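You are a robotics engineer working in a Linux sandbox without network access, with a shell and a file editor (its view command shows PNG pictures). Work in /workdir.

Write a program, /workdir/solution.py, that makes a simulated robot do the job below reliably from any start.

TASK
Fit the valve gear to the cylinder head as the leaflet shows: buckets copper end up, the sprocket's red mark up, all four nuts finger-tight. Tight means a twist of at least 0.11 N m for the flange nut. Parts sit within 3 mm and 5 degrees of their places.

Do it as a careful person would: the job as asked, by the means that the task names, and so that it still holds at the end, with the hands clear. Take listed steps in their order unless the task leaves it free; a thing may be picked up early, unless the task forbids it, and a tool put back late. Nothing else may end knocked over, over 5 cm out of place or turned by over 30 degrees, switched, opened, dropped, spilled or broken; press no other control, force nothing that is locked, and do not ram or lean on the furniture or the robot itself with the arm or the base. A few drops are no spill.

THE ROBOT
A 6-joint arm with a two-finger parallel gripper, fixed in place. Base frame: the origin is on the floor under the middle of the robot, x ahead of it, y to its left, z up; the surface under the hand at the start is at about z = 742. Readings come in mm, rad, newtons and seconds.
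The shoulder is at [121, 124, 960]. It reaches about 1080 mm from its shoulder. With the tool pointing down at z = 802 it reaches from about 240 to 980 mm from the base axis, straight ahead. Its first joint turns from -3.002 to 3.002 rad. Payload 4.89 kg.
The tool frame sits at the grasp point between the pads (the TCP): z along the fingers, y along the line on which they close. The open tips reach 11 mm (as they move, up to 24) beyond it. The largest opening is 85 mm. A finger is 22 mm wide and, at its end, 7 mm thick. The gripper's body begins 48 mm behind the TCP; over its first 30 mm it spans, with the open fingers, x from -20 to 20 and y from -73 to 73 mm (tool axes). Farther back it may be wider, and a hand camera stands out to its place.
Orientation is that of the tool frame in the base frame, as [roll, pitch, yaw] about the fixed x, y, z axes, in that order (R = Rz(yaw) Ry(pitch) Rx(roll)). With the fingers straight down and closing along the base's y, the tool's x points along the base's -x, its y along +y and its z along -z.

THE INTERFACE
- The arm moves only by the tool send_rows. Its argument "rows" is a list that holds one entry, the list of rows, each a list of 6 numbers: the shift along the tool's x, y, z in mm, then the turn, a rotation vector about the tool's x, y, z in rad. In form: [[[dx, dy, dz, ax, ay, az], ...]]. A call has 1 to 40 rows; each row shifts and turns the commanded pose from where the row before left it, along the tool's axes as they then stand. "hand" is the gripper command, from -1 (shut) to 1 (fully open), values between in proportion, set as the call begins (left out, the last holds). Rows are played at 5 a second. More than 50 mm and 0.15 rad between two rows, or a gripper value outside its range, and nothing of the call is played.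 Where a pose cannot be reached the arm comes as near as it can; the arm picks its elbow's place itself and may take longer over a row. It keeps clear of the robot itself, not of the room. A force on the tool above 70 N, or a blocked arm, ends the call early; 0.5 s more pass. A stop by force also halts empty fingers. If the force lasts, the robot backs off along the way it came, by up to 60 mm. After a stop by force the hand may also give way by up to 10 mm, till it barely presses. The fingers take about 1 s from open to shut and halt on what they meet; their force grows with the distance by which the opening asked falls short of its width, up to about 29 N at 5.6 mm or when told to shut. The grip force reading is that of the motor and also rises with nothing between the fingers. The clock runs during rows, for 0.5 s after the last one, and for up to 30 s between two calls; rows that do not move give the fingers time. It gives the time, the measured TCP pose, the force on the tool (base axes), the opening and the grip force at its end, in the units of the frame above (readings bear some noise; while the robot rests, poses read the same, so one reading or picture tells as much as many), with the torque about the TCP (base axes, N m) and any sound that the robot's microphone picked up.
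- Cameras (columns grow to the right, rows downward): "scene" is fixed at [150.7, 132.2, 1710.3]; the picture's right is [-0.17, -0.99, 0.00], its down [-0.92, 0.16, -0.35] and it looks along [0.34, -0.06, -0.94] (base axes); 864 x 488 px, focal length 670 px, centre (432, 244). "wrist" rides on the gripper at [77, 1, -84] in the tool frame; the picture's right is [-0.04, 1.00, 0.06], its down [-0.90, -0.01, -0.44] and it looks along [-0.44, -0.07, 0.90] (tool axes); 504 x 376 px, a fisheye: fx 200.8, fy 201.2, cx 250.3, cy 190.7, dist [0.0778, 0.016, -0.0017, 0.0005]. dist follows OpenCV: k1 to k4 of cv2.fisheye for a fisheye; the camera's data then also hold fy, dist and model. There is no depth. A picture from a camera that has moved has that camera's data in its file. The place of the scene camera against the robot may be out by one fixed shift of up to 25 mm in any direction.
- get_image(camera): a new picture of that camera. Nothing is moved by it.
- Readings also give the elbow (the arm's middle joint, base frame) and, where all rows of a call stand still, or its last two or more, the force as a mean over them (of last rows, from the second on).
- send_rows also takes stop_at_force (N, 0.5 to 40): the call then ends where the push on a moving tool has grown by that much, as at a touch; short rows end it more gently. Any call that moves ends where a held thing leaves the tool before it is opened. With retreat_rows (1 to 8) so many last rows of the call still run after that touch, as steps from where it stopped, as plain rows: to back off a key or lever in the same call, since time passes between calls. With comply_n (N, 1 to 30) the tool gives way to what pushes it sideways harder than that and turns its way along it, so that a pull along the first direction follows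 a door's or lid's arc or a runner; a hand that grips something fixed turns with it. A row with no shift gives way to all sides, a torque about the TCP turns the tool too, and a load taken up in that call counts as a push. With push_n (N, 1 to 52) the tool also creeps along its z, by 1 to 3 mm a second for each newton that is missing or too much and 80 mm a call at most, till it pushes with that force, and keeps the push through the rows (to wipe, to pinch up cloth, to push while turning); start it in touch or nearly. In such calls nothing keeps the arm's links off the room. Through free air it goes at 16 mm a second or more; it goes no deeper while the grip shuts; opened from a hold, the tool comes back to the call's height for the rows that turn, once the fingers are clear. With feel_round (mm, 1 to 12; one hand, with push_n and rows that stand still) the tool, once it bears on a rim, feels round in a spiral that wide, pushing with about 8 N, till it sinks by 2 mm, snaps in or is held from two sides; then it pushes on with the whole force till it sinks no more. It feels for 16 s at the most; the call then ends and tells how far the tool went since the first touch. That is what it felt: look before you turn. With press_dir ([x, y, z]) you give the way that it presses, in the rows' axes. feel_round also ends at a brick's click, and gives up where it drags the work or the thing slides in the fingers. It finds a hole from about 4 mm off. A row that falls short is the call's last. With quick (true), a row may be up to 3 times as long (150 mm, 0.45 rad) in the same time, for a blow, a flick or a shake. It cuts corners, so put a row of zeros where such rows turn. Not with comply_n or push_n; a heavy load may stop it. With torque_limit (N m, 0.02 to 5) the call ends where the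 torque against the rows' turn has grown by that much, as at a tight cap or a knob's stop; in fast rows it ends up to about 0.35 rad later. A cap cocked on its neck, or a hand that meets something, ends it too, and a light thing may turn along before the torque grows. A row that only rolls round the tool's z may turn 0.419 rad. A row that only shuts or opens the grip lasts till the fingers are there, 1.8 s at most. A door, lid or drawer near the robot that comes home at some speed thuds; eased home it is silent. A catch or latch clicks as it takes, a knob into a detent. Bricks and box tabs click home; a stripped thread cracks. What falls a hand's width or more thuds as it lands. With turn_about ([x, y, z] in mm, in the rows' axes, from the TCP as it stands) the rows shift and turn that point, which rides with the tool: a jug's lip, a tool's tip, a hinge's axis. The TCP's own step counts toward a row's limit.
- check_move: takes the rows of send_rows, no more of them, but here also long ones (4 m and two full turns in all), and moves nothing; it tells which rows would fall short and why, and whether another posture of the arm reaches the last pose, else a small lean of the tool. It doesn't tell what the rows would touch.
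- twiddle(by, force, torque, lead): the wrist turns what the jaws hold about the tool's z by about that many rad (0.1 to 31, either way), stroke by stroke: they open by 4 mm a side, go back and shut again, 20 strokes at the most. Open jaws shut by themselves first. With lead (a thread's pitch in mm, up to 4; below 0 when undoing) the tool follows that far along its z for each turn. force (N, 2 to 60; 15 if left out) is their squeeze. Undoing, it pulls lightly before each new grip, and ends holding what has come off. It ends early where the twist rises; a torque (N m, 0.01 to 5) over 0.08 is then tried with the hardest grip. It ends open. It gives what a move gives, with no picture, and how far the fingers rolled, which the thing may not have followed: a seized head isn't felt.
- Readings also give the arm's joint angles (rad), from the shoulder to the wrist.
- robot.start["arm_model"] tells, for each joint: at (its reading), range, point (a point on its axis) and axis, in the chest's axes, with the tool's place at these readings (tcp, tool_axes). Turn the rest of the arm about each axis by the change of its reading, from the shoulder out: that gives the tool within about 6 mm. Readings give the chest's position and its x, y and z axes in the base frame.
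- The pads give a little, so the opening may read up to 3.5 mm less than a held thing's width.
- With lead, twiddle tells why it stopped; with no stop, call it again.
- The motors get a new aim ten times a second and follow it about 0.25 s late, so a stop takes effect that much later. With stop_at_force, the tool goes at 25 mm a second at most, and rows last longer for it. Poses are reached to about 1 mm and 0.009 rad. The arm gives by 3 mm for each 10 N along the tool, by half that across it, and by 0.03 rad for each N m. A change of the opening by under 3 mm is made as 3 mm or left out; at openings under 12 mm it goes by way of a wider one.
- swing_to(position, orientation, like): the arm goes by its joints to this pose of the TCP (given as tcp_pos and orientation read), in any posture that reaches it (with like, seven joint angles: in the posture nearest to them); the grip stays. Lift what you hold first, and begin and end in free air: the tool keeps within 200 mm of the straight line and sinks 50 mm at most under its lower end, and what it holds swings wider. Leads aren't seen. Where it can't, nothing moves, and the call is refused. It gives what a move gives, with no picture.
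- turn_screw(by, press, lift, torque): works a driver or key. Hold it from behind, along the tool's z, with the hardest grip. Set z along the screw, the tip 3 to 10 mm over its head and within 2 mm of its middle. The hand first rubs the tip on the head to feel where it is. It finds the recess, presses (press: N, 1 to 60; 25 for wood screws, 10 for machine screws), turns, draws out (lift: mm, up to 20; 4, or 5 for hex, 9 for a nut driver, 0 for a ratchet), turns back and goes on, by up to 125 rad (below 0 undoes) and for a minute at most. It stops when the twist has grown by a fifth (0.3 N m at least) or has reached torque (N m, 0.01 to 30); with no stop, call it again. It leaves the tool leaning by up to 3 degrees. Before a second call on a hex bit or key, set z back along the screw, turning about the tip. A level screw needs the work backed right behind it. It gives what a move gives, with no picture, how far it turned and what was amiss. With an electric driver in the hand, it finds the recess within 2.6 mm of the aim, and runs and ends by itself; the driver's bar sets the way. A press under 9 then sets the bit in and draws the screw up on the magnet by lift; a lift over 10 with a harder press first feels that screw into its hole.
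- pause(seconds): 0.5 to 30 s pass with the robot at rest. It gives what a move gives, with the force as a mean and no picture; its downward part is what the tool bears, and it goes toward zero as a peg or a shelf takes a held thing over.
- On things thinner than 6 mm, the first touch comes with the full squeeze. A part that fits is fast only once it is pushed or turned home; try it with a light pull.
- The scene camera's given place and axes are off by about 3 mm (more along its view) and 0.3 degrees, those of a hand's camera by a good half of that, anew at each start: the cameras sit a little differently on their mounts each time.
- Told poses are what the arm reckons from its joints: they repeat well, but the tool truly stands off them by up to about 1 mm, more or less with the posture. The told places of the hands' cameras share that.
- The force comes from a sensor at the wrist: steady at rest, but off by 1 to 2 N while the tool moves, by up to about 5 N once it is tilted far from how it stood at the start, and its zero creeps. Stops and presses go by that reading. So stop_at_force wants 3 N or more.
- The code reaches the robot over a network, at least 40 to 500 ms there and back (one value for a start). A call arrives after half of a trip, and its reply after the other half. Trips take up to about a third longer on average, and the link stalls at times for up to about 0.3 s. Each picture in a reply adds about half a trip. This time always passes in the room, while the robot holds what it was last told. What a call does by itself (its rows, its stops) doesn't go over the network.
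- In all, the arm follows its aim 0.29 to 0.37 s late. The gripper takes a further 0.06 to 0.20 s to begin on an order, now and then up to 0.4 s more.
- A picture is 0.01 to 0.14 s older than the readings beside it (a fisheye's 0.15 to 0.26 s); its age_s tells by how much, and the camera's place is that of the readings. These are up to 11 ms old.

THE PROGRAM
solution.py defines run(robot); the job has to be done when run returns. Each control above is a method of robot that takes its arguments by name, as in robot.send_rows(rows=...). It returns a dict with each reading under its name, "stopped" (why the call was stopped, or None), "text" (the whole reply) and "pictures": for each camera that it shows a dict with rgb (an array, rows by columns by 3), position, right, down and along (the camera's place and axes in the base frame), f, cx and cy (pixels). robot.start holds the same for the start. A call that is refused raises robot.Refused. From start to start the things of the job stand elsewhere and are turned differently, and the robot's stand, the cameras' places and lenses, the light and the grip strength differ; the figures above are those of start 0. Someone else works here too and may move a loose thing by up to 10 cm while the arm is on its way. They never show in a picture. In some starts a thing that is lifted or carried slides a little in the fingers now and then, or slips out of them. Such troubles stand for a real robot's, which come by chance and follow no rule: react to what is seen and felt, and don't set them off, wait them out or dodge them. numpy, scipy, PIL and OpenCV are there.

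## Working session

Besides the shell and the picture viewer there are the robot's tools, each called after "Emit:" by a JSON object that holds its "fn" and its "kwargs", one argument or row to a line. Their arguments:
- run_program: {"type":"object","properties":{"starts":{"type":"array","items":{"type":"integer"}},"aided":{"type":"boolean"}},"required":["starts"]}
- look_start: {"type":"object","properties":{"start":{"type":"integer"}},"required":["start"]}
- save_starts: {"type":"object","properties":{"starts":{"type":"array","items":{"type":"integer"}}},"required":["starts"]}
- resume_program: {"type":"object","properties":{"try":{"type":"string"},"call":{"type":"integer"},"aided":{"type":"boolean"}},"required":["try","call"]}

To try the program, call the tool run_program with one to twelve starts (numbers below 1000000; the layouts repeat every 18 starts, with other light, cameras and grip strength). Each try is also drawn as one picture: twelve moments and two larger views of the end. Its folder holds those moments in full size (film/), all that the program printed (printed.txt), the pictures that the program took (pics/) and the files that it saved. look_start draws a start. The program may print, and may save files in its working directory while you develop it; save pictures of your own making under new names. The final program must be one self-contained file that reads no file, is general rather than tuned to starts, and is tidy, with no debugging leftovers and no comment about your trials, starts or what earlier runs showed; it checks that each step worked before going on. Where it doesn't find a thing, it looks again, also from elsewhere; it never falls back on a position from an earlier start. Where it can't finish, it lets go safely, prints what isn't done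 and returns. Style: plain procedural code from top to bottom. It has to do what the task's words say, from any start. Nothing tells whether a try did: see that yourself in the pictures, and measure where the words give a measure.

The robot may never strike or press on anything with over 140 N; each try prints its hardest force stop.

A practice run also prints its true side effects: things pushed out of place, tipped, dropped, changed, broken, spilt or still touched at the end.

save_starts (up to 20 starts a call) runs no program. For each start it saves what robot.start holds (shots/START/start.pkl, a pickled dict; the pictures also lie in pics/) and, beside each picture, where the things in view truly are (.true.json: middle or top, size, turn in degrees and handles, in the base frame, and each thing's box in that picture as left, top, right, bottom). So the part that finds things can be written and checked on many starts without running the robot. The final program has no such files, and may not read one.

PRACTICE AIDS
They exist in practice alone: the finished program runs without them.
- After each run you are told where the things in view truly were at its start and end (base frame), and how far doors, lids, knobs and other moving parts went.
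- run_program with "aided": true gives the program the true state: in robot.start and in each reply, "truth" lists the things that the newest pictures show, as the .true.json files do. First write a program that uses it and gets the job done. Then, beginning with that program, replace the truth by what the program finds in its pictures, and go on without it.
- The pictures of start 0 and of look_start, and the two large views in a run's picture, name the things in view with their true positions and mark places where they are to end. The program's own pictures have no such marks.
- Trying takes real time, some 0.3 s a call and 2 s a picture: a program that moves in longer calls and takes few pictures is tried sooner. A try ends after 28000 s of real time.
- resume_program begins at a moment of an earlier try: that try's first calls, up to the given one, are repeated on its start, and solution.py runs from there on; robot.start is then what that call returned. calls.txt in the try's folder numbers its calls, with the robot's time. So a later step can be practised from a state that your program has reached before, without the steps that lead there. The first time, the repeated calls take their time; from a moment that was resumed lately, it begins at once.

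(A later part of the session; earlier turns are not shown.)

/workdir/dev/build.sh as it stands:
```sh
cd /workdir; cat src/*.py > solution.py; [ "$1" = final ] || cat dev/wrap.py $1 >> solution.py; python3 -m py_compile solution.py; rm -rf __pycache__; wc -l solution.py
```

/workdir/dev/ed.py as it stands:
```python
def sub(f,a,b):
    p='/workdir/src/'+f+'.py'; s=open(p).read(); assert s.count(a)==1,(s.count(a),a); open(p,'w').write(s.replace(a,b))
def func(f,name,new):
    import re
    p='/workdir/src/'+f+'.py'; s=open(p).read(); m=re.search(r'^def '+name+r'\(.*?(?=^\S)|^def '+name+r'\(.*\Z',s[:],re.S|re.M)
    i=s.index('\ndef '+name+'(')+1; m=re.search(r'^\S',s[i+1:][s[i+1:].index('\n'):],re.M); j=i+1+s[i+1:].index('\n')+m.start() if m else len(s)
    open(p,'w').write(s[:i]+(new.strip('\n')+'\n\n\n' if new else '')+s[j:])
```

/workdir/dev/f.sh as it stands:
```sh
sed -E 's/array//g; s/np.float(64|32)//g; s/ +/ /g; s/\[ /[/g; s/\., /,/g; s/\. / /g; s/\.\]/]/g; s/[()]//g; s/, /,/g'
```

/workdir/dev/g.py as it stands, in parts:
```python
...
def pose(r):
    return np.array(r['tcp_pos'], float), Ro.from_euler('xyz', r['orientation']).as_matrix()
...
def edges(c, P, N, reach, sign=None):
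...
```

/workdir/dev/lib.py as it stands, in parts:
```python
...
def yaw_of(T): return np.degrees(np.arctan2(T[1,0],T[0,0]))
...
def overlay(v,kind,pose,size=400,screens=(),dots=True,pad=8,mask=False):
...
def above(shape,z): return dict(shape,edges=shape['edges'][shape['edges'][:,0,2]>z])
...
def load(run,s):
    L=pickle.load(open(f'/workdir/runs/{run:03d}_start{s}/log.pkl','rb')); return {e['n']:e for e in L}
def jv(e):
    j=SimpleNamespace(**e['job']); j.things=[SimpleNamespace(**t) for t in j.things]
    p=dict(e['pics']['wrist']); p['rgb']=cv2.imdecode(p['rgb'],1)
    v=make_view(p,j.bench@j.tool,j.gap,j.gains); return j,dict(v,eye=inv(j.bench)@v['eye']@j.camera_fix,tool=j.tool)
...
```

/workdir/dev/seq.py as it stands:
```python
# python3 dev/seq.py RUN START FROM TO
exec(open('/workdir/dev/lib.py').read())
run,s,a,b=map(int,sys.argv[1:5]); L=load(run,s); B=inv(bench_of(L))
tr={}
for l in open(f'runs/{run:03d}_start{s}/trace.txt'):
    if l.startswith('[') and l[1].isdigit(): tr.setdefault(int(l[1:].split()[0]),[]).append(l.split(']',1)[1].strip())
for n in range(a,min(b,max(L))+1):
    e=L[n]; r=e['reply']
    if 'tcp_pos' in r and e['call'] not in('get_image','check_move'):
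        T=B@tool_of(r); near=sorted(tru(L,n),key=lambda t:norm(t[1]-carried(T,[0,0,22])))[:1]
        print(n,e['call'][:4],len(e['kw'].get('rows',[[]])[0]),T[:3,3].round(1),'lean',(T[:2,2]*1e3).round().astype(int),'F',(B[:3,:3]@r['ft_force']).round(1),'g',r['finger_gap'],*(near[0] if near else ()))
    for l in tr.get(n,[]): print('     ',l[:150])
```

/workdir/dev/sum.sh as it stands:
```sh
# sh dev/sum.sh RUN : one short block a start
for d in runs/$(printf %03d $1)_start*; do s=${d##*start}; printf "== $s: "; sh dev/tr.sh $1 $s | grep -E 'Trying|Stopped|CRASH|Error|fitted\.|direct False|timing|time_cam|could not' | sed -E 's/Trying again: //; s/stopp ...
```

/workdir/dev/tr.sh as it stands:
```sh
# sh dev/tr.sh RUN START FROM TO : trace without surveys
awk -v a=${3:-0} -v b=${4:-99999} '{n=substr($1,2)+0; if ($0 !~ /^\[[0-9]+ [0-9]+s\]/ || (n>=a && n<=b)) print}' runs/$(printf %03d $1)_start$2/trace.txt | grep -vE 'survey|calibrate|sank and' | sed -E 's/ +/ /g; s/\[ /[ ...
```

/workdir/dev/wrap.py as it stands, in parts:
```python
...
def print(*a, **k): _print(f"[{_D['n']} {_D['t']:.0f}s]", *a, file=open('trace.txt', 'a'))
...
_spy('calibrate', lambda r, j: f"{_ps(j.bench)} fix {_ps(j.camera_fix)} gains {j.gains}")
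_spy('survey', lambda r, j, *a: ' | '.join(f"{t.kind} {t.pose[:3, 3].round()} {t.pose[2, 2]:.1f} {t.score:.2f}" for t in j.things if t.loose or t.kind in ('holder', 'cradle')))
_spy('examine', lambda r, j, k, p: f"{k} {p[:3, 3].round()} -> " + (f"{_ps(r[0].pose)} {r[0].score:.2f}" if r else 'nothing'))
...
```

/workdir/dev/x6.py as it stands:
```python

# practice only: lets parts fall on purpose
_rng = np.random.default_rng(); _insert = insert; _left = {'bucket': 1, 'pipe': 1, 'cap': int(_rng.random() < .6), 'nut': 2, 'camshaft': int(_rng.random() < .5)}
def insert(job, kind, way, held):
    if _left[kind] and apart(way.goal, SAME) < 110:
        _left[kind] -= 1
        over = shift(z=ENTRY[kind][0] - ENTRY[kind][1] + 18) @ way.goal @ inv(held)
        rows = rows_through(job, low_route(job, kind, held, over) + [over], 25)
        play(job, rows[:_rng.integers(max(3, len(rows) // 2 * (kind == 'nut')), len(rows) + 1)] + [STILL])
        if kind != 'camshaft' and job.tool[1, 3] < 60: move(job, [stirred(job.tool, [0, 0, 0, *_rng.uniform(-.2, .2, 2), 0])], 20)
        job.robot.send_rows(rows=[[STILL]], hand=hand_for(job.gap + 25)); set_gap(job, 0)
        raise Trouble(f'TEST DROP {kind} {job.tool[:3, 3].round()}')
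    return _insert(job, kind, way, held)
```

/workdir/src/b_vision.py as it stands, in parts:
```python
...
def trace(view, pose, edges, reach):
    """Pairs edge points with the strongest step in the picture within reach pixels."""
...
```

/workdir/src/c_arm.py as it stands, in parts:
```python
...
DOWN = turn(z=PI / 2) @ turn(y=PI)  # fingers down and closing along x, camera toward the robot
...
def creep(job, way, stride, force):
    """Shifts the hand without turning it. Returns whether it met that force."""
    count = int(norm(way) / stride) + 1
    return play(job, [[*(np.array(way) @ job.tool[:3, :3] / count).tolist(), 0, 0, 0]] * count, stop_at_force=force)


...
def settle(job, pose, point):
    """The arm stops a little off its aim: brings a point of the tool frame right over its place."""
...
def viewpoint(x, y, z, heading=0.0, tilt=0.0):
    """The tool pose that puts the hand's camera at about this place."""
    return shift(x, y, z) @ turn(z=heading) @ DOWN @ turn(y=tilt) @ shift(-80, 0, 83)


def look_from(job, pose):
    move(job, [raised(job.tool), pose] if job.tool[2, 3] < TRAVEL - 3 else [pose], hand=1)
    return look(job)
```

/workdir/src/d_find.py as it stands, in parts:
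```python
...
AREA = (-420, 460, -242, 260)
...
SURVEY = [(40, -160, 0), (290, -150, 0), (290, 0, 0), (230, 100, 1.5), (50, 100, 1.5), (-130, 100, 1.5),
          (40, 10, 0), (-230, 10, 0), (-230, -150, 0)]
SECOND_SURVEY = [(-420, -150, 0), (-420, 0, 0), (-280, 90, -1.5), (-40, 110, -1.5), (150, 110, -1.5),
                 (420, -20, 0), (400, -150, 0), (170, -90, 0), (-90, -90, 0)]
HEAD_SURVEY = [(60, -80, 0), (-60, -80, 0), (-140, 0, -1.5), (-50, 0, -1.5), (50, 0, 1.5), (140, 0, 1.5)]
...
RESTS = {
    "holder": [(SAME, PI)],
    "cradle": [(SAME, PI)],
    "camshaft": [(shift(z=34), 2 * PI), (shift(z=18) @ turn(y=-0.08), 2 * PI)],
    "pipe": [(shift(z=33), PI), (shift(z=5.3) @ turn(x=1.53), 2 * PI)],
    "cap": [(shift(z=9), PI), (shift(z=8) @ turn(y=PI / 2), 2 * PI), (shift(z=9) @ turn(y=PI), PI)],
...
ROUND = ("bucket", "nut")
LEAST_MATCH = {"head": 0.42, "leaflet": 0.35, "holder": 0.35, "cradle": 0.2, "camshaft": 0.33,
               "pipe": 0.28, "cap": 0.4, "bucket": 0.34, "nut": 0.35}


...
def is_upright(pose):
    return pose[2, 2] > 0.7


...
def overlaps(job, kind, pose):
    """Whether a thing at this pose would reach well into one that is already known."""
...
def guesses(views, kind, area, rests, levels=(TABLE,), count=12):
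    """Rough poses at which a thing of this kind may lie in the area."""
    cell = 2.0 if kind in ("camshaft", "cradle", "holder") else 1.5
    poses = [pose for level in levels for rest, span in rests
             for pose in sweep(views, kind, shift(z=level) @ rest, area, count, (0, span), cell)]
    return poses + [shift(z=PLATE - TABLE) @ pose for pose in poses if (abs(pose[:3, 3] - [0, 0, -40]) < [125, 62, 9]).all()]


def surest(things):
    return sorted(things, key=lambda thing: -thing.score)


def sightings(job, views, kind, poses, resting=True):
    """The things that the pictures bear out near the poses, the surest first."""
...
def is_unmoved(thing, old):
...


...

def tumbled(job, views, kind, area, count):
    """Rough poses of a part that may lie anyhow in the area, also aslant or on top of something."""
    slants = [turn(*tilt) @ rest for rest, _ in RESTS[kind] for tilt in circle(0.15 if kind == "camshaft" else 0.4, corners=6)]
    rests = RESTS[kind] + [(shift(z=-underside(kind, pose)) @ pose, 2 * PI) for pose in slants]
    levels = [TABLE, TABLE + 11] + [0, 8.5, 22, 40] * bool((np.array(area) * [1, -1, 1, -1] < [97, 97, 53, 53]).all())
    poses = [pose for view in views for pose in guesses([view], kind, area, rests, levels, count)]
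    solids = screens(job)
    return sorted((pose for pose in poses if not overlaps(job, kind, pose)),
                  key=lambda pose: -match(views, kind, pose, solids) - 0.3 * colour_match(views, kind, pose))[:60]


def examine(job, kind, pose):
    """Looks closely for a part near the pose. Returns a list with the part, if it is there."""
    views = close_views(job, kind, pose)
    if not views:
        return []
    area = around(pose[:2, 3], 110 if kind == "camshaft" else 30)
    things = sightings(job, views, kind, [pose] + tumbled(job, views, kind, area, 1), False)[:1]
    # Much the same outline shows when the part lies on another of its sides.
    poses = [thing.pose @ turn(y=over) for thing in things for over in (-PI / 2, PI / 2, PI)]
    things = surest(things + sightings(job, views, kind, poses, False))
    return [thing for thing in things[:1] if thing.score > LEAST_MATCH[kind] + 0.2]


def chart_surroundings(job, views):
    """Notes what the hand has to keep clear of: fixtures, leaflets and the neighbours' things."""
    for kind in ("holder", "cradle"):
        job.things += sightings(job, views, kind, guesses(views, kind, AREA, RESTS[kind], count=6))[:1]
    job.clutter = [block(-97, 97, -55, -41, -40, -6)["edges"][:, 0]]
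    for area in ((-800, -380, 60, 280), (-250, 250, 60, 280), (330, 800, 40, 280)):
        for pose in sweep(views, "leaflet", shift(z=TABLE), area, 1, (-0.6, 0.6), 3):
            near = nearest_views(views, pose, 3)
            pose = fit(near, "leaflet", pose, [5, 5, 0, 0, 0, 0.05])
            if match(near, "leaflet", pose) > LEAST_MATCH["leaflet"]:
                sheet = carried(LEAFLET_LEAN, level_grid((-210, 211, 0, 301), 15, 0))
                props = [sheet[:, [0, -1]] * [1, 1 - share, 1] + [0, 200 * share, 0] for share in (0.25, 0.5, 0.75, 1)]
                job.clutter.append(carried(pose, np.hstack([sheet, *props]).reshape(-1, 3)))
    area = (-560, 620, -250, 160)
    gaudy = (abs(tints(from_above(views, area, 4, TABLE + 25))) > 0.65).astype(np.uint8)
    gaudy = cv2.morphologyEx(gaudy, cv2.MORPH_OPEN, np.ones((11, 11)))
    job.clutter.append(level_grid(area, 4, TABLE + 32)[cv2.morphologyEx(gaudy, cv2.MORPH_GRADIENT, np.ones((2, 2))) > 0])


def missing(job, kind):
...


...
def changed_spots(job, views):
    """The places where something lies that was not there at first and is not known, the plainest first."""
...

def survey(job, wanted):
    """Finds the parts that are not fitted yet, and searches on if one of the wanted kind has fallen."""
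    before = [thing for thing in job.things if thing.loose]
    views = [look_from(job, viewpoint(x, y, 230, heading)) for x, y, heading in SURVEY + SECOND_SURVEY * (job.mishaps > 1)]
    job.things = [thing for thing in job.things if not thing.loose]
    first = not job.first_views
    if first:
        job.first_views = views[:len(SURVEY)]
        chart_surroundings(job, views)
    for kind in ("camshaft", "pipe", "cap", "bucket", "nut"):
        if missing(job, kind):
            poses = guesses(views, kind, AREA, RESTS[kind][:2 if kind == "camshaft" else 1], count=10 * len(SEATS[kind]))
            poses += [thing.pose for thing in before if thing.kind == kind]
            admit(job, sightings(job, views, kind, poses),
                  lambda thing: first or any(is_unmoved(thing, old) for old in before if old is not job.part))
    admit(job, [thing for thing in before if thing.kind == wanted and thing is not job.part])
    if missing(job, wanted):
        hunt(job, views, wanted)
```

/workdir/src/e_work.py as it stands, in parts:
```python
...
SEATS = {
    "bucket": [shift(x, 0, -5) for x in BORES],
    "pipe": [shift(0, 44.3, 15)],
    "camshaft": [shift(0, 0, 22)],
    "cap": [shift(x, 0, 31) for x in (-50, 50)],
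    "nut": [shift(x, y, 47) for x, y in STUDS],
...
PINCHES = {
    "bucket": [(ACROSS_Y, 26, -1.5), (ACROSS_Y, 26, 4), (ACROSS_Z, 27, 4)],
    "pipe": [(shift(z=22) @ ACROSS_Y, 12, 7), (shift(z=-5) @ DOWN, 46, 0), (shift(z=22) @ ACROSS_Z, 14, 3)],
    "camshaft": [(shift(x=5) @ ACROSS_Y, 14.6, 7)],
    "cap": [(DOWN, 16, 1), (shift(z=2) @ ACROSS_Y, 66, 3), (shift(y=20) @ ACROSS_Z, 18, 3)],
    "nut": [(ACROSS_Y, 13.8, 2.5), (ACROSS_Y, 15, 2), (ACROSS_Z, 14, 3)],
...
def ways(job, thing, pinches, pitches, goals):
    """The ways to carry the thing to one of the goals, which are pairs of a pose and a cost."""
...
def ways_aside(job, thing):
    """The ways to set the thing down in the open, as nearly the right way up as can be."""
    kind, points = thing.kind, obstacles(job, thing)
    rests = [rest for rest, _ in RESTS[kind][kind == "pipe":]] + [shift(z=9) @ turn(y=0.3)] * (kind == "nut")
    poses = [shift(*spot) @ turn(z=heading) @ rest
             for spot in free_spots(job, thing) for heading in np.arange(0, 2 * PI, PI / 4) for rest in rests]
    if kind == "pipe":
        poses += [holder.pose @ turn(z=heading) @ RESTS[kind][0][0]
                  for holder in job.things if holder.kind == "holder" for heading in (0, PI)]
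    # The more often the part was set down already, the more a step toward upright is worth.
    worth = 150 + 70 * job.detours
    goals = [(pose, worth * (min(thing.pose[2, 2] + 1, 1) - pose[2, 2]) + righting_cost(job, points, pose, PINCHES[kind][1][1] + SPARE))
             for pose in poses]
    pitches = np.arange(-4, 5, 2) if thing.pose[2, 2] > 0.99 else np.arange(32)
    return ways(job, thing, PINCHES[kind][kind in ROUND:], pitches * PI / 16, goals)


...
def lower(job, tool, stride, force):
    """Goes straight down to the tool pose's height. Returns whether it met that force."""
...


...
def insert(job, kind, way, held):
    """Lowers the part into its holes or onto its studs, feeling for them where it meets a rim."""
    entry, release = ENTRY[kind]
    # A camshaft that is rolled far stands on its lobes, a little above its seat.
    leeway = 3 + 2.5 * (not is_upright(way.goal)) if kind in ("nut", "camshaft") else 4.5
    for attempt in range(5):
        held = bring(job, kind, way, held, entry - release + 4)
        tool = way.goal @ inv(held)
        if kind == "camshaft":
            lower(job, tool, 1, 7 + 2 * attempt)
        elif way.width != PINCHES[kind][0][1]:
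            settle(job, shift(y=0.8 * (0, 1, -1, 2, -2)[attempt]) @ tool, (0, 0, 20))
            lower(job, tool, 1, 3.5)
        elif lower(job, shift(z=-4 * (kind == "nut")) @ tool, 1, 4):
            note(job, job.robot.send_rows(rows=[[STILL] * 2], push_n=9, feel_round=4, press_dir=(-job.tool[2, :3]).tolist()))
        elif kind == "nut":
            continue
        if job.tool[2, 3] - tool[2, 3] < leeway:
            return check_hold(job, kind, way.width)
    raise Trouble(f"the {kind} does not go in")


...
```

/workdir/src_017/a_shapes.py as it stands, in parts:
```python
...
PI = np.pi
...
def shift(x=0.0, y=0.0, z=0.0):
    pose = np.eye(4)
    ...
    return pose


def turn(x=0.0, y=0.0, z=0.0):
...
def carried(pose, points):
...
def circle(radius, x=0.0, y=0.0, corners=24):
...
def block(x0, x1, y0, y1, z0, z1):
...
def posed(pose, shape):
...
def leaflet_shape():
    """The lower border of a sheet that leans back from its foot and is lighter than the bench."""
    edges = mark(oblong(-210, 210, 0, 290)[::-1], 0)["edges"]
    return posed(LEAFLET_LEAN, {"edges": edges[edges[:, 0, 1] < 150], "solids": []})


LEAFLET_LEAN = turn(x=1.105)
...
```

View /workdir/v/a.png

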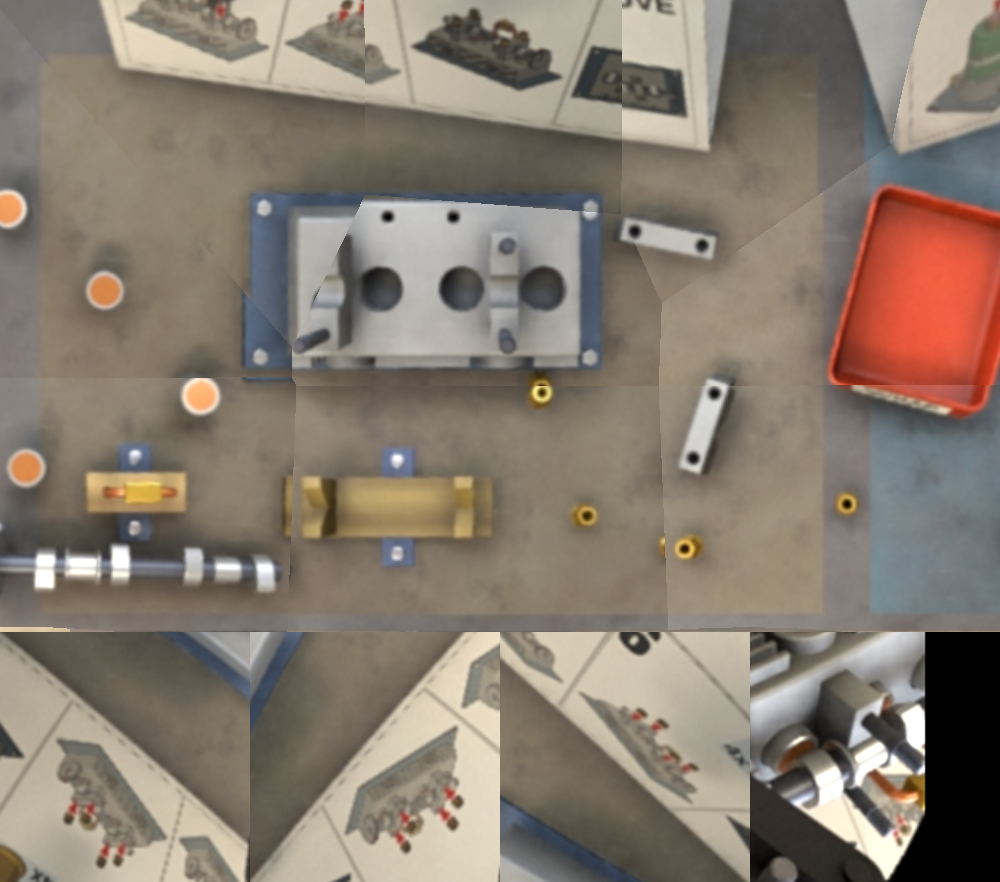

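```bash
cd /workdir && python3 - <<'E'
import glob,re,collections,numpy as np
S=collections.defaultdict(list);X=collections.defaultdict(list)
for f in sorted(glob.glob('runs/01[5-8]*/trace.txt')):
    T=open(f).read().split('\n'); l=next(l for l in T if 'survey' in l)
    for p in l.split('survey')[1].split('|'): S[p.split()[0]].append(float(p.split()[-1]))
    for l in T:
        if ' examine ' in l and '->' in l and 'nothing' not in l: X[l.split('examine ')[1].split()[0]].append(float(l.split()[-1]))
for k,v in S.items(): print(k,sorted(v)[:6],np.median(v),'| ex',sorted(X[k])[:14],X[k] and np.median(X[k]))
E
sh dev/tr.sh 18 101 201 440 | grep -v TRUE | cut -c1-150; python3 dev/seq.py 18 101 240 246 | sh dev/f.sh
```

```text
holder [0.71, 0.72, 0.73, 0.73, 0.74, 0.74] 0.765 | ex [] []
cradle [0.44, 0.47, 0.49, 0.49, 0.5, 0.53] 0.585 | ex [] []
camshaft [0.65, 0.65, 0.65, 0.66, 0.66, 0.66] 0.69 | ex [0.78, 0.81] 0.795
pipe [0.76, 0.79, 0.79, 0.81, 0.82, 0.82] 0.85 | ex [0.89, 0.92, 0.92, 0.94, 0.95, 0.96, 0.96, 0.97, 0.99, 1.0, 1.0, 1.01, 1.02, 1.02] 0.98
cap [0.81, 0.92, 0.93, 0.94, 0.95, 0.96] 1.04 | ex [0.69, 0.7, 0.71, 0.71, 0.79, 0.81, 0.81, 0.86, 0.87, 0.88, 0.88, 0.9, 0.95, 0.96] 0.965
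bucket [0.77, 0.86, 0.86, 0.87, 0.87, 0.9] 0.98 | ex [0.55, 0.55, 0.56, 0.56, 0.63, 0.7, 0.72, 0.72, 0.73, 0.73, 0.74, 0.75, 0.76, 0.76] 0.89
nut [0.72, 0.74, 0.76, 0.78, 0.78, 0.78] 0.88 | ex [0.59, 0.6, 0.66, 0.66, 0.67, 0.67, 0.69, 0.78, 0.8, 0.83, 0.84, 0.84, 0.85, 0.87] 0.87
[201] stop: send_rows stopped in row 11: the held thing left the tool; the commanded pose is F [0.4, 0.7, -0.2] gap 0.0
[201] Trying again: stopped in row 11: the held thing left the tool; the commanded pose is now the measured one
[233] examine pipe [-128 -71 -37] -> [-144.6 -86.7 -47.6] [82.5 1.2 135.6] 0.95
[234] plan pipe direct False cost 152 w 46 take [-150.3 -92 -27.1 0.1 -0.1 -0.8] give [-270 14.1 -25.6 0 0 0] room 12.8
[244] stop: send_rows stopped in row 1: the held thing left the tool; the commanded pose is F [2.5, 0.9, 3.5] gap 22.1
[244] Trying again: the jaws do not hold the pipe as they should
[306] examine pipe [-116 -83 -37] -> [-129.7 -101.2 -47.1] [83.1 0.1 138.1] 0.94
[307] plan pipe direct False cost 152 w 46 take [-134.8 -106.8 -26.5 0.1 -0.1 -0.7] give [-270 14.1 -25.6 0 0 0] room 12.3
[315] pick pipe at [-129.5 -101.8 -46.8] held [-5.44 -0.2 20.72] gap 46.0
[317] held_now pipe d [0.05 -0.09 -0.03] turn [-0.3 0.2 0.5]
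[333] examine pipe [-270 20 -47] -> [-269.7 19.3 -44.5] [90.2 -1.9 -178.4] 0.97
[335] plan pipe direct False cost 59 w 46 take [-269.5 32.1 -26.8 -0.8 0 0] give [-204.9 -162.9 -5.8 0.8 0 -0] room 20.0
[347] pick pipe at [-268.6 19.2 -44.6] held [-3.59 0.04 22.2] gap 45.1
[349] held_now pipe d [-0.96 0.33 -0.02] turn [0.5 -2.6 -0.7]
[355] held_now pipe d [-0.95 0.21 0.26] turn [-0.1 -2.6 0.8]
[361] held_now pipe d [-0.14 -0.04 0.14] turn [0.2 -0.1 0.8]
[368] held_now pipe d [0 -0.18 0.07] turn [0.5 -0.2 0.6]
[373] held_now pipe d [0.17 -0.21 -0.37] turn [0.4 -1.1 0.5]
[378] stop: send_rows stopped in row 11: the held thing left the tool; the commanded pose is F [0.2, 0.8, 1.3] gap 0.0
[378] Trying again: stopped in row 11: the held thing left the tool; the commanded pose is now the measured one
[410] examine pipe [-242 -32 -37] -> [-251.4 -51.3 -47] [83.6 0.3 151.7] 0.96
[411] plan pipe direct False cost 37 w 46 take [-248.7 -46.1 -26.8 -0.4 0.2 2.6] give [-204.7 -125.7 -10.6 -1 0 -0] room 20.0
[420] pick pipe at [-251.8 -50.7 -46.8] held [3.83 -0.37 21.63] gap 45.1
[422] held_now pipe d [-0.22 -0.12 -0.8] turn [-0.1 -1.6 -0.3]
[438] examine pipe [-205 -145 -19] -> [-204.8 -145.6 -18.7] [-0.2 0.6 0.1] 0.92
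[439] plan pipe direct True cost 4 w 12 take [-204.4 -145.4 20.3 0 0 1.6] give [0 44.3 54 0 0 -1.6] room 20.0
240 send 1 [-150.6 -92.6 -0.7] lean [104 73] F [-1.1 0.3 -0.2] g 57.1 pipe [-143.5 -86.8 -46.3] -44 86
241 send 1 [-150.6 -92.6 -0.7] lean [104 73] F [-1.1 0.2 0.1] g 57.1 pipe [-143.5 -86.8 -46.3] -44 86
242 send 1 [-149.7 -92.2 -0.5] lean [104 73] F [-1.4 0.5 0.2] g 57.1 pipe [-143.5 -86.8 -46.3] -44 86
243 send 18 [-149.9 -93 -26.2] lean [104 73] F [-1.2 0.5 -0.3] g 57.1 pipe [-143.5 -86.8 -46.3] -44 86
244 send 1 [-149.6 -92.6 -25.8] lean [100 76] F [-2.4 1 3.5] g 22.1 pipe [-131.1 -94.1 -46.3] -28 86
 stop: send_rows stopped in row 1: the held thing left the tool; the commanded pose is F [2.5,0.9,3.5] gap 22.1
 Trying again: the jaws do not hold the pipe as they should
245 send 1 [-149.5 -93.1 -25.9] lean [100 76] F [-1.3 0.1 0.2] g 30.0 pipe [-128 -101 -46.3] -41 86
246 send 6 [-149.3 -92.7 4.2] lean [100 76] F [-1.5 0.4 -0.4] g 30.0 pipe [-128 -101 -46.3] -41 86
```

```bash
cd /workdir && (python3 dev/seq.py 18 101 346 376; python3 dev/seq.py 18 101 421 427) | grep -v held_now | sh dev/f.sh; grep -a survey runs/018_start101/trace.txt | head -1 | cut -c1-100; python3 dev/seq.py 18 101 195 196 | sh dev/f.sh; cat > dev/q2.py <<'E'
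exec(open('/workdir/dev/lib.py').read())
L=load(18,101); ims=[]
for n in (349,361,422):
    j,v=jv(L[n]); h=[t for t in j.things if t.kind=='holder'][0]; print(h.pose[:3,3],yaw_of(h.pose))
    ims.append(overlay(v,'holder',h.pose,400,pad=35))
cv2.imwrite('v/a.png',np.hstack(ims)); print([t for t in L[361]['reply']['truth'] if 'pipe' in t['name']])
E
python3 dev/q2.py
```

```text
346 send 1 [-267.7 31.9 -26 ] lean [1 -708] F [-0.1 -1.8 3 ] g 45.1 pipe [-267.3 20.8 -46.2] 2 86
 pick pipe at [-268.6 19.2 -44.6] held [-3.59 0.04 22.2 ] gap 45.1
348 send 17 [-205.3 -163.8 26.2] lean [7 706] F [-0.5 0.8 -1.3] g 45.1 pipe [-204.6 -143.4 14.8] -2 4
350 send 6 [-204.7 -163.1 12.9] lean [-7 675] F [-1 1.2 -1.3] g 45.1 pipe [-204.6 -143.4 0.8] -2 2
351 send 1 [-204 -163.8 12.9] lean [-7 675] F [-0.8 1.5 -1.5] g 45.1 pipe [-203.9 -144 0.8] -2 2
352 send 1 [-204 -163.8 13 ] lean [-7 675] F [-0.6 2 -1.5] g 45.1 pipe [-203.9 -144 0.8] -2 2
353 send 19 [-204 -164.1 5.4] lean [-7 675] F [-0.7 0.9 -1.4] g 45.1 pipe [-203.9 -144 -6.2] -2 2
354 send 6 [-204.3 -163.1 26.3] lean [-13 675] F [-0.3 1.3 -1.5] g 45.1 pipe [-204.6 -143.4 13.8] -2 2
356 send 6 [-204.2 -163.4 13.4] lean [0 641] F [-1 0.5 -1.9] g 45.1 pipe [-203.9 -144 0.8] -2 1
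357 send 1 [-204.2 -163.4 13.4] lean [0 641] F [-0.9 0.5 -1.7] g 45.1 pipe [-203.9 -144 0.8] -2 1
358 send 1 [-204.2 -163.4 13.4] lean [0 641] F [-0.8 0.7 -1.9] g 45.1 pipe [-203.9 -144 0.8] -2 1
359 send 19 [-204 -163.7 6.2] lean [-2 641] F [-0.6 1.3 -1.3] g 45.1 pipe [-203.9 -144 -7.2] -2 1
360 send 6 [-204.6 -163.7 27.5] lean [0 641] F [-0.8 1 -1.9] g 45.1 pipe [-204.5 -144.8 14.8] -2 1
362 send 6 [-203.8 -163.7 13.1] lean [-11 634] F [-0.3 1.3 -2.1] g 45.1 pipe [-203.1 -144.7 -0.2] -1 1
363 send 1 [-203.3 -164.7 13.2] lean [-11 636] F [-0.1 1.3 -1.8] g 45.1 pipe [-203.8 -145.5 -0.2] -1 1
364 send 1 [-204.1 -165.2 13.1] lean [-11 636] F [-0.1 1.3 -1.9] g 45.1 pipe [-204.5 -146.2 -0.2] -1 1
365 send 1 [-204.1 -165.2 13.1] lean [-11 636] F [-0.4 1.5 -1.9] g 45.1 pipe [-204.5 -146.2 -0.2] -1 1
366 send 18 [-204.1 -163.9 5.1] lean [-11 636] F [-0.7 1.6 -0.6] g 45.1 pipe [-203.8 -145.5 -8.2] -1 2
367 send 6 [-204.1 -164 27.5] lean [-11 636] F [-0.8 1.3 -2.1] g 45.1 pipe [-204.5 -144.8 13.8] -1 2
369 send 6 [-203.9 -163.8 13.3] lean [-17 634] F [-0.4 1.5 -1.8] g 45.1 pipe [-204.5 -144.8 -0.2] 0 2
370 send 1 [-203.7 -162.1 13.3] lean [-17 634] F [-1 1.4 -2 ] g 45.1 pipe [-203.2 -143.3 -0.2] 0 2
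371 send 18 [-203.9 -162.4 6.5] lean [-17 634] F [-0.8 0.7 -1 ] g 45.1 pipe [-203.2 -143.3 -7.2] 0 2
372 send 6 [-204.2 -163.6 27.7] lean [-18 636] F [-0.7 1.5 -2 ] g 45.1 pipe [-204.5 -144.8 14.8] 0 2
374 send 6 [-203.3 -162.9 13.6] lean [-20 622] F [-0.6 1.3 -1.6] g 45.1 pipe [-203.9 -144 -0.2] 1 3
375 send 1 [-204.4 -163.5 13.7] lean [-20 622] F [-0.2 1.7 -1.2] g 45.1 pipe [-204.5 -144.8 -0.2] 1 3
376 send 1 [-203.6 -165 13.6] lean [-20 622] F [-0.8 1.5 -1.7] g 45.1 pipe [-203.1 -146.1 -0.2] 1 3
421 send 29 [-205.7 -124.7 22.1] lean [-2 -838] F [-0.8 -2.4 2.2] g 45.1 pipe [-205.9 -144.8 14.8] 180 2
423 send 6 [-205.1 -125.4 7 ] lean [0 -849] F [-0.5 -2.4 3.2] g 45.1 pipe [-205.2 -145.5 -0.2] 180 1
424 send 18 [-205 -125.8 -10.1] lean [0 -849] F [-0.4 -3.1 3.5] g 45.1 pipe [-205.2 -145.5 -17.2] 180 1
425 send 1 [-205 -125.8 -10.1] lean [0 -849] F [-0.4 -2.6 3.9] g 54.0 pipe [-205.2 -145.5 -18.2] 180 0
426 send 6 [-205 -125.7 20.4] lean [0 -849] F [-0.2 -2.8 2.9] g 54.0 pipe [-205.2 -145.5 -18.2] 180 0
[35 53s]    survey holder [-205. -145.  -52.] 1.0 0.74 | cradle [ -25. -156.  -52.] 1.0 0.54 | camsh
195 send 12 [-203.6 -144.8 56.7] lean [-3 -4] F [-0.7 0.1 0.2] g 22.8 pipe [-203.8 -145.5 -18.2] 1 0
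[-204.75 -145.18  -51.57] -0.21320975391768207
[-204.75 -145.18  -51.57] -0.21320975391768207
[-204.75 -145.18  -51.57] -0.21320975391768207
[{'name': 'oil pipe', 'centre': [506.0, -258.0, 814.0], 'size': [47.0, 12.0, 58.0], 'yaw': -140.0, 'tilt': 1, 'foot_top_z': [785.0, 843.0]}]
```

View /workdir/v/a.png

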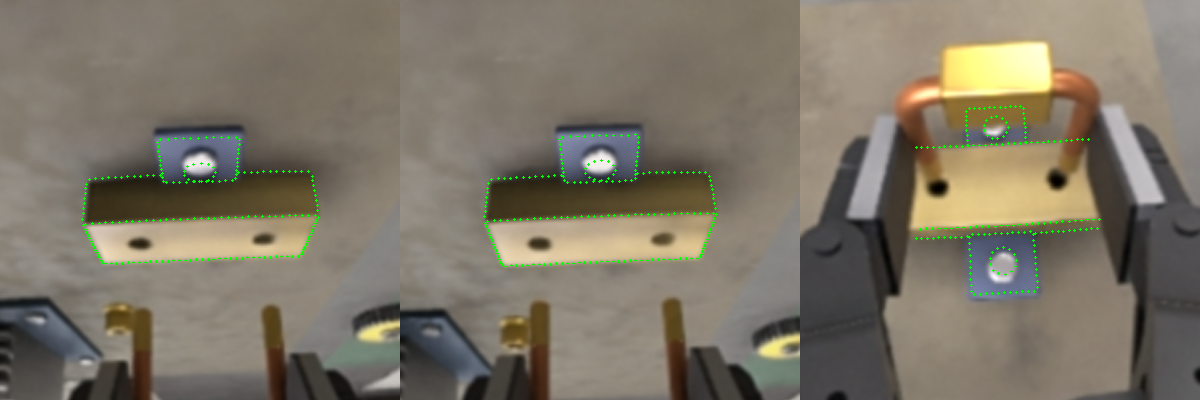

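```bash
cd /workdir && cat > dev/q.py <<'E'
from ed import *
sub('d_find','''               "pipe": 0.28, "cap": 0.4, "bucket": 0.34, "nut": 0.35}
''','''               "pipe": 0.28, "cap": 0.4, "bucket": 0.34, "nut": 0.33}
SURE = {"camshaft": 0.66, "pipe": 0.8, "cap": 0.85, "bucket": 0.69, "nut": 0.76}
''')
sub('d_find','thing.score > LEAST_MATCH[kind] + 0.2]','thing.score > SURE[kind] - 0.13]')
sub('a_shapes','''    return posed(LEAFLET_LEAN, {"edges": edges[edges[:, 0, 1] < 150], "solids": []})''',
'''    return posed(LEAFLET_LEAN, dict(block(-210, 210, 0, 290, -150, 0), edges=edges[edges[:, 0, 1] < 150]))''')
sub('d_find','''                sheet = carried(''','''                job.things.append(SimpleNamespace(kind="leaflet", pose=pose, loose=False))
                sheet = carried(''')
func('d_find','admit','''
def admit(job, kind, leads):
    """Examines one lead after another for missing parts. A doubtful find counts only if no sure one follows."""
    doubtful = []
    for pose in leads:
        if missing(job, kind):
            for thing in examine(job, kind, pose):
                (job.things if thing.score > SURE[kind] else doubtful).append(thing)
    job.things += [thing for thing in surest(doubtful)[:1] if missing(job, kind) and not overlaps(job, kind, thing.pose)]
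''')
func('d_find','hunt','''
def leads_on_head(job, kind):
    """Poses at which a part may lie in the head's corners, which the survey does not see into."""
    views = [look_from(job, viewpoint(x, y, 190, heading)) for x, y, heading in HEAD_SURVEY]
    poses = [seat @ turn(y=over) for seat in SEATS[kind] for over in (0, PI)]
    poses += tumbled(job, views, kind, (-130, 130, -70, 70))
    return [thing.pose for thing in sightings(job, views, kind, poses, False)[:3]]
''')
func('d_find','survey','''
def survey(job, wanted):
    """Finds the parts that are not fitted yet, and searches on if one of the wanted kind has fallen."""
    before = [thing for thing in job.things if thing.loose]
    untouched = [thing for thing in before if thing is not job.part]
    places = SURVEY + SECOND_SURVEY * (job.mishaps > 1)
    views = [look_from(job, viewpoint(x, y, 230, heading)) for x, y, heading in places]
    job.things = [thing for thing in job.things if not thing.loose]
    first, leads = not job.first_views, {kind: [] for kind in SEATS}
    if first:
        job.first_views = views
        chart_surroundings(job, views)
    for kind in ("camshaft", "pipe", "cap", "bucket", "nut"):
        rests = RESTS[kind][:2 if kind == "camshaft" else 1] if missing(job, kind) else []
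        poses = guesses(views, kind, AREA, rests, count=10 * len(SEATS[kind]))
        for thing in sightings(job, views, kind, poses + [old.pose for old in before if old.kind == kind]):
            # The nuts beyond this job's end of the bench belong to the gearbox.
            foreign = kind == "nut" and thing.pose[0, 3] < -290
            if foreign or not missing(job, kind) or overlaps(job, kind, thing.pose):
                continue
            if (first and thing.score > SURE[kind] - 0.05) or any(is_unmoved(thing, old) for old in untouched):
                job.things.append(thing)
            elif len(leads[kind]) < missing(job, kind) + 1:
                leads[kind].append(thing.pose)
    for kind in sorted(SEATS, key=lambda kind: kind == wanted):
        leads[kind] += [old.pose for old in untouched if old.kind == kind and not overlaps(job, kind, old.pose)]
        if kind == wanted and missing(job, kind):
            leads[kind] += leads_on_head(job, kind) if job.mishaps > 1 else []
            leads[kind] += [shift(*spot) for spot in changed_spots(job, views)[:3 + 2 * job.mishaps]]
        admit(job, kind, leads[kind])
''')
sub('d_find','def tumbled(job, views, kind, area, count):','def tumbled(job, views, kind, area):')
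sub('d_find','area, rests, levels, count)]\n    solids','area, rests, levels, 1)]\n    solids')
sub('d_find','tumbled(job, views, kind, area, 1)','tumbled(job, views, kind, area)')
sub('e_work','(shift(z=-5) @ DOWN, 46, 0)','(shift(z=-5) @ DOWN, 46, 4)')
sub('e_work','''    return ways(job, thing, PINCHES[kind][kind in ROUND:], pitches * PI / 16, goals)
''','''    found = ways(job, thing, PINCHES[kind][kind in ROUND:], pitches * PI / 16, goals)
    for way in found:
        # To aim the pipe's legs at their holes, the camera has to see them from above.
        way.cost += 50 * (kind == "pipe" and is_upright(way.goal) and (way.goal @ way.grip)[2, 0] < 0)
    return found
''')
sub('e_work','''def insert(''','''def peck(job, tool):
    """Tries the places round the tool pose with light touches, for a hold that is too weak to push with."""
    for x, y in [(0, 0), *circle(1, corners=4), (0, 2), (0, -2)]:
        settle(job, shift(x, y) @ tool, (0, 0, 20))
        lower(job, tool, 1, 3.5)
        if job.tool[2, 3] - tool[2, 3] < 4.5:
            return
        creep(job, (0, 0, 4), 2, 8)


def insert(''')
sub('e_work','''            settle(job, shift(y=0.8 * (0, 1, -1, 2, -2)[attempt]) @ tool, (0, 0, 20))
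            lower(job, tool, 1, 3.5)
''','''            peck(job, tool)
''')
E
python3 dev/q.py; sed -i 's/for t in j.things if t.loose or/for t in j.things if t.loose or/' dev/wrap.py; sh dev/build.sh dev/x6.py; python3 dev/t16.py 0 '17_100_227' | sh dev/f.sh;  python3 dev/t16.py 0 '16_37_787' | sh dev/f.sh
```

```text
1441 solution.py
17 100 227 pipe TRUE [-174,-145,-40],-1,[0,23] old [[-174,-145,-41],92,0.91] 8s
16 37 787 nut TRUE [33,20,8],98,[0,3] old hing [[35,22,4],115,0.64] 10s
```

Emit:
{"fn": "run_program", "kwargs": {
  "starts": [36,37,42,44,100],
  "aided": true
}}

```text
start 36: the program ran to its end; ended at 2754 s after 864 calls; force stops 0; side effects: none; picture: runs/019_start36/film.png
truly, at the start (base frame, mm): tappet bucket middle [509.0, 284.0, 762.0], turned -87.0 degrees; tappet bucket middle [339.0, 176.0, 762.0], turned 149.0 degrees; tappet bucket middle [642.0, 319.0, 762.0], turned 133.0 degrees; tappet bucket middle [405.0, 224.0, 762.0], turned -165.0 degrees; camshaft middle [260.0, 168.0, 767.0], turned -79.0 degrees; bearing cap middle [342.0, -166.0, 757.0], turned 178.0 degrees; bearing cap middle [533.0, -149.0, 757.0], turned -120.0 degrees; oil pipe middle [337.0, 257.0, 781.0], turned -84.0 degrees; flange nut middle [464.0, -211.0, 755.0], turned -178.0 degrees; flange nut middle [382.0, 32.0, 755.0], turned 95.0 degrees; flange nut middle [519.0, -83.0, 755.0], turned 90.0 degrees; flange nut middle [360.0, -50.0, 755.0], turned 104.0 degrees; scrap tray middle [497.0, -323.0, 763.0], turned -48.0 degrees; filter cover middle [366.0, -365.0, 783.0], turned -105.0 degrees; filter leaflet middle [757.0, -412.0, 881.0], turned -85.0 degrees; sealing collar middle [393.0, -443.0, 753.0], turned -144.0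 degrees
truly, at the end (base frame, mm): tappet bucket middle [508.0, -7.0, 796.0], turned 50.0 degrees; tappet bucket middle [498.0, 92.0, 796.0], turned 16.0 degrees; tappet bucket middle [503.0, 42.0, 796.0], turned 17.0 degrees; tappet bucket middle [494.0, 142.0, 796.0], turned 87.0 degrees; camshaft middle [502.0, 57.0, 822.0], turned -84.0 degrees; bearing cap middle [497.0, 117.0, 831.0], turned -85.0 degrees; bearing cap middle [506.0, 18.0, 831.0], turned -84.0 degrees; oil pipe middle [545.0, 72.0, 815.0], turned 96.0 degrees; flange nut middle [530.0, 20.0, 847.0], turned 23.0 degrees; flange nut middle [482.0, 15.0, 847.0], turned 88.0 degrees; flange nut middle [520.0, 119.0, 847.0], turned 2.0 degrees; flange nut middle [472.0, 115.0, 847.0], turned 149.0 degrees; valve gear leaflet middle [758.0, 54.0, 881.0], turned -100.0 degrees; scrap tray middle [497.0, -323.0, 763.0], turned -48.0 degrees

start 37: the program ran to its end; ended at 3395 s after 1231 calls; force stops 0; side effects: none; picture: runs/019_start37/film.png
truly, at the start (base frame, mm): tappet bucket middle [573.0, -349.0, 751.0], turned -143.0 degrees; tappet bucket middle [335.0, -184.0, 751.0], turned 130.0 degrees; tappet bucket middle [655.0, -289.0, 751.0], turned 137.0 degrees; tappet bucket middle [593.0, -218.0, 751.0], turned -132.0 degrees; camshaft middle [341.0, -291.0, 772.0], turned -136.0 degrees; bearing cap middle [209.0, -469.0, 746.0], turned 27.0 degrees; bearing cap middle [308.0, -656.0, 746.0], turned -43.0 degrees; oil pipe middle [485.0, -165.0, 770.0], turned -136.0 degrees; flange nut middle [341.0, -374.0, 744.0], turned 170.0 degrees; flange nut middle [305.0, -558.0, 744.0], turned -131.0 degrees; flange nut middle [181.0, -393.0, 744.0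], turned -137.0 degrees; flange nut middle [473.0, -502.0, 744.0], turned -151.0 degrees; valve gear leaflet middle [646.0, -552.0, 870.0], turned -132.0 degrees
truly, at the end (base frame, mm): tappet bucket middle [457.0, -394.0, 785.0], turned -159.0 degrees; tappet bucket middle [421.0, -429.0, 785.0], turned 53.0 degrees; tappet bucket middle [493.0, -359.0, 785.0], turned 34.0 degrees; tappet bucket middle [385.0, -464.0, 785.0], turned 170.0 degrees; camshaft middle [431.0, -419.0, 811.0], turned -136.0 degrees; bearing cap middle [475.0, -377.0, 820.0], turned 44.0 degrees; bearing cap middle [403.0, -446.0, 820.0], turned 44.0 degrees; oil pipe middle [469.0, -443.0, 804.0], turned -136.0 degrees; flange nut middle [492.0, -394.0, 836.0], turned 153.0 degrees; flange nut middle [458.0, -360.0, 836.0], turned 161.0 degrees; flange nut middle [386.0, -429.0, 836.0], turned -77.0 degrees; flange nut middle [420.0, -464.0, 836.0], turned -86.0 degrees; valve gear leaflet middle [646.0, -552.0, 870.0], turned -132.0 degrees; scrap tray middle [173.0, -622.0, 752.0], turned -130.0 degrees

start 42: the program ran to its end; ended at 3457 s after 1305 calls; force stops 0; side effects: none; picture: runs/019_start42/film.png
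truly, at the start (base frame, mm): tappet bucket middle [78.0, 602.0, 744.0], turned -82.0 degrees; tappet bucket middle [144.0, 412.0, 744.0], turned 90.0 degrees; tappet bucket middle [162.0, 668.0, 744.0], turned -119.0 degrees; tappet bucket middle [64.0, 555.0, 744.0], turned 76.0 degrees; camshaft middle [137.0, 348.0, 764.0], turned -42.0 degrees; bearing cap middle [258.0, 229.0, 739.0], turned 37.0 degrees; bearing cap middle [383.0, 212.0, 739.0], turned -104.0 degrees; oil pipe middle [1.0, 483.0, 763.0], turned -42.0 degrees; flange nut middle [259.0, 146.0, 737.0], turned -78.0 degrees; flange nut middle [234.0, 359.0, 737.0], turned 56.0 degrees; flange nut middle [350.0, 519.0, 737.0], turned 81.0 degrees; flange nut middle [403.0, 352.0, 737.0], turned -36.0 degrees; large yellow gear middle [-32.0, 663.0, 737.0], turned -56.0 degrees; pillar nut middle [26.0, 739.0, 737.0], turned -3.0 degrees; chain sprocket middle [-78.0, 719.0, 738.0], turned -5.0 degrees; large red gear middle [-128.0, 589.0, 737.0], turned -2.0 degrees
truly, at the end (base frame, mm): tappet bucket middle [231.0, 472.0, 778.0], turned -24.0 degrees; tappet bucket middle [194.0, 505.0, 778.0], turned 169.0 degrees; tappet bucket middle [269.0, 439.0, 778.0], turned -44.0 degrees; tappet bucket middle [307.0, 405.0, 778.0], turned -128.0 degrees; camshaft middle [258.0, 448.0, 804.0], turned -42.0 degrees; bearing cap middle [213.0, 489.0, 813.0], turned 138.0 degrees; bearing cap middle [287.0, 422.0, 813.0], turned 137.0 degrees; oil pipe middle [319.0, 339.0, 740.0], turned -27.0 degrees; flange nut middle [272.0, 404.0, 829.0], turned -56.0 degrees; flange nut middle [197.0, 471.0, 829.0], turned 72.0 degrees; flange nut middle [303.0, 440.0, 829.0], turned 30.0 degrees; flange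 nut middle [229.0, 506.0, 829.0], turned -22.0 degrees; valve gear leaflet middle [471.0, 596.0, 863.0], turned -47.0 degrees; scrap tray middle [499.0, 258.0, 745.0], turned 18.0 degrees

start 44: the program ran to its end; ended at 2971 s after 1125 calls; force stops 0; side effects: none; picture: runs/019_start44/film.png
truly, at the start (base frame, mm): tappet bucket middle [481.0, -308.0, 761.0], turned 110.0 degrees; tappet bucket middle [359.0, -381.0, 761.0], turned -173.0 degrees; tappet bucket middle [627.0, -275.0, 761.0], turned 31.0 degrees; tappet bucket middle [568.0, -368.0, 761.0], turned -82.0 degrees; camshaft middle [299.0, -338.0, 781.0], turned -130.0 degrees; bearing cap middle [107.0, -591.0, 756.0], turned -106.0 degrees; bearing cap middle [238.0, -546.0, 756.0], turned -136.0 degrees; oil pipe middle [430.0, -198.0, 780.0], turned -130.0 degrees; flange nut middle [253.0, -484.0, 754.0], turned -19.0 degrees; flange nut middle [120.0, -508.0, 754.0], turned -126.0 degrees; flange nut middle [274.0, -676.0, 754.0], turned -133.0 degrees; flange nut middle [403.0, -588.0, 754.0], turned -100.0 degrees; filter cover middle [7.0, -729.0, 782.0], turned -113.0 degrees
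truly, at the end (base frame, mm): tappet bucket middle [425.0, -429.0, 795.0], turned 63.0 degrees; tappet bucket middle [361.0, -505.0, 795.0], turned -164.0 degrees; tappet bucket middle [393.0, -467.0, 795.0], turned -55.0 degrees; tappet bucket middle [458.0, -391.0, 795.0], turned -159.0 degrees; camshaft middle [299.0, -338.0, 781.0], turned -130.0 degrees; bearing cap middle [107.0, -591.0, 756.0], turned -106.0 degrees; bearing cap middle [238.0, -546.0, 756.0], turned -136.0 degrees; oil pipe middle [514.0, -234.0, 776.0], turned 38.0 degrees; flange nut middle [253.0, -484.0, 754.0], turned -19.0 degrees; flange nut middle [120.0, -508.0, 754.0], turned -126.0 degrees; flange nut middle [274.0, -676.0, 754.0], turned -133.0 degrees; flange nut middle [403.0, -588.0, 754.0], turned -100.0 degrees; gearbox leaflet middle [949.0, -191.0, 880.0], turned -112.0 degrees; pillar nut middle [742.0, -160.0, 754.0], turned -104.0 degrees; pillar nut middle [708.0, -205.0, 754.0], turned -102.0 degrees; chain sprocket middle [683.0, -107.0, 755.0], turned -78.0 degrees

start 100: the program ran to its end; ended at 2966 s after 1046 calls; force stops 0; side effects: none; picture: runs/019_start100/film.png
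truly, at the start (base frame, mm): tappet bucket middle [550.0, -77.0, 746.0], turned 127.0 degrees; tappet bucket middle [605.0, -201.0, 746.0], turned -147.0 degrees; tappet bucket middle [691.0, -190.0, 746.0], turned -83.0 degrees; tappet bucket middle [505.0, -196.0, 746.0], turned -28.0 degrees; camshaft middle [447.0, -86.0, 751.0], turned 45.0 degrees; bearing cap middle [364.0, -515.0, 742.0], turned -55.0 degrees; bearing cap middle [251.0, -445.0, 742.0], turned 29.0 degrees; oil pipe middle [486.0, -121.0, 766.0], turned -133.0 degrees; flange nut middle [259.0, -343.0, 740.0], turned -45.0 degrees; flange nut middle [143.0, -481.0, 740.0], turned -144.0 degrees; flange nut middle [346.0, -378.0, 740.0], turned -37.0 degrees; flange nut middle [197.0, -375.0, 740.0], turned -99.0 degrees; valve gear leaflet middle [614.0, -520.0, 865.0], turned -141.0 degrees; scrap tray middle [209.0, -618.0, 748.0], turned -148.0 degrees
truly, at the end (base frame, mm): tappet bucket middle [504.0, -314.0, 780.0], turned 12.0 degrees; tappet bucket middle [403.0, -425.0, 780.0], turned 172.0 degrees; tappet bucket middle [471.0, -352.0, 780.0], turned 170.0 degrees; tappet bucket middle [437.0, -388.0, 780.0], turned -121.0 degrees; camshaft middle [447.0, -85.0, 751.0], turned 45.0 degrees; bearing cap middle [364.0, -515.0, 742.0], turned -55.0 degrees; bearing cap middle [251.0, -445.0, 742.0], turned 29.0 degrees; oil pipe middle [449.0, -111.0, 757.0], turned 18.0 degrees; flange nut middle [259.0, -343.0, 740.0], turned -45.0 degrees; flange nut middle [346.0, -378.0, 740.0], turned -37.0 degrees; flange nut middle [197.0, -375.0, 740.0], turned -99.0 degrees; valve gear leaflet middle [614.0, -520.0, 865.0], turned -141.0 degrees
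```

```bash
cd /workdir; sh dev/sum.sh 19 1700 | sed -E 's/\[[0-9]+\] (roll|true) [-0-9. ]+//g'
```

```text
== 100: [48] TEST DROP bucket [-162 -1 23] [142] plan bucket 19 w 26 room 20.0 [210] TEST DROP pipe [-64 -13 134] [290] no pipe is to be seen [451] no pipe is to be seen [636] no pipe is to be seen [846] no pipe is to be seen [1043] no pipe is to be seen [1045] Stopped: a pipe could not be fitted Not fitted: 1 x pipe, 1 x camshaft, 2 x cap, 4 x nut. 

== 36: [40] bucket is not where it was [86] TEST DROP bucket [-83 -3 99] [226] plan bucket 158 w 27 room 20.0 [256] plan bucket 14 w 26 room 20.0 [320] TEST DROP pipe [-27 20 134] [353] plan pipe 166 w 46 room 3.7 [381] plan pipe 48 w 46 room 20.0 [521] TEST DROP nut [65 -38 97] [566] TEST DROP nut [-3 -70 55] [778] plan nut 162 w 15 room 8.0 [809] plan nut 1 w 15 room 20.0 [863] fitted. 

== 37: [48] TEST DROP bucket [-161 -15 23] [148] plan bucket 19 w 26 room 6.4 [205] TEST DROP pipe [-36 11 134] [238] plan pipe 158 w 14 room 2.5 [265] plan pipe 43 w 46 room 20.0 [437] pipe does not go in [470] plan pipe 49 w 46 room 20.0 [671] TEST DROP camshaft [5 0 68] [778] TEST DROP cap [47 14 98] [812] plan cap 75 w 0 room -0.4 [829] plan cap 245 w 66 room 0.6 [880] plan cap 41 w 66 room 11.4 [908] plan cap 26 w 66 room 20.0 [970] TEST DROP nut [-42 -18 98] [1015] TEST DROP nut [-51 -23 97] [1175] plan nut 19 w 15 room 5.4 [1230] fitted. 

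== 42: [48] TEST DROP bucket [-190 -42 22] [142] plan bucket 157 w 27 room 20.0 [171] plan bucket 19 w 26 room 20.0 [260] TEST DROP pipe [2 42 111] [341] no pipe is to be seen [488] no pipe is to be seen [551] plan pipe 121 w 46 room 0.4 [683] TEST DROP cap [237 -87 16] [737] plan cap 158 w 66 room 20.0 [772] plan cap 26 w 66 room 20.0 [841] TEST DROP nut [-1 17 90] [939] TEST DROP nut [21 -65 54] [1077] plan nut 156 w 15 room 6.3 [1159] plan nut 6 w 15 room 20.0 [1215] plan nut 56 w 15 room 20.0 [1246] plan nut 22 w 15 room 20.0 [1304] fitted. 

== 44: [52] TEST DROP bucket [-70 -8 105] [148] plan bucket 161 w 27 room 7.5 [159] DROP [192] plan bucket 150 w 26 room 20.0 [201] DROP [277] plan bucket 18 w 26 room 15.0 [349] TEST DROP pipe [-120 -65 83] [430] no pipe is to be seen [566] no pipe is to be seen [726] no pipe is to be seen [911] no pipe is to be seen [1122] no pipe is to be seen [1124] Stopped: a pipe could not be fitted Not fitted: 1 x pipe, 1 x camshaft, 2 x cap, 4 x nut. 
```

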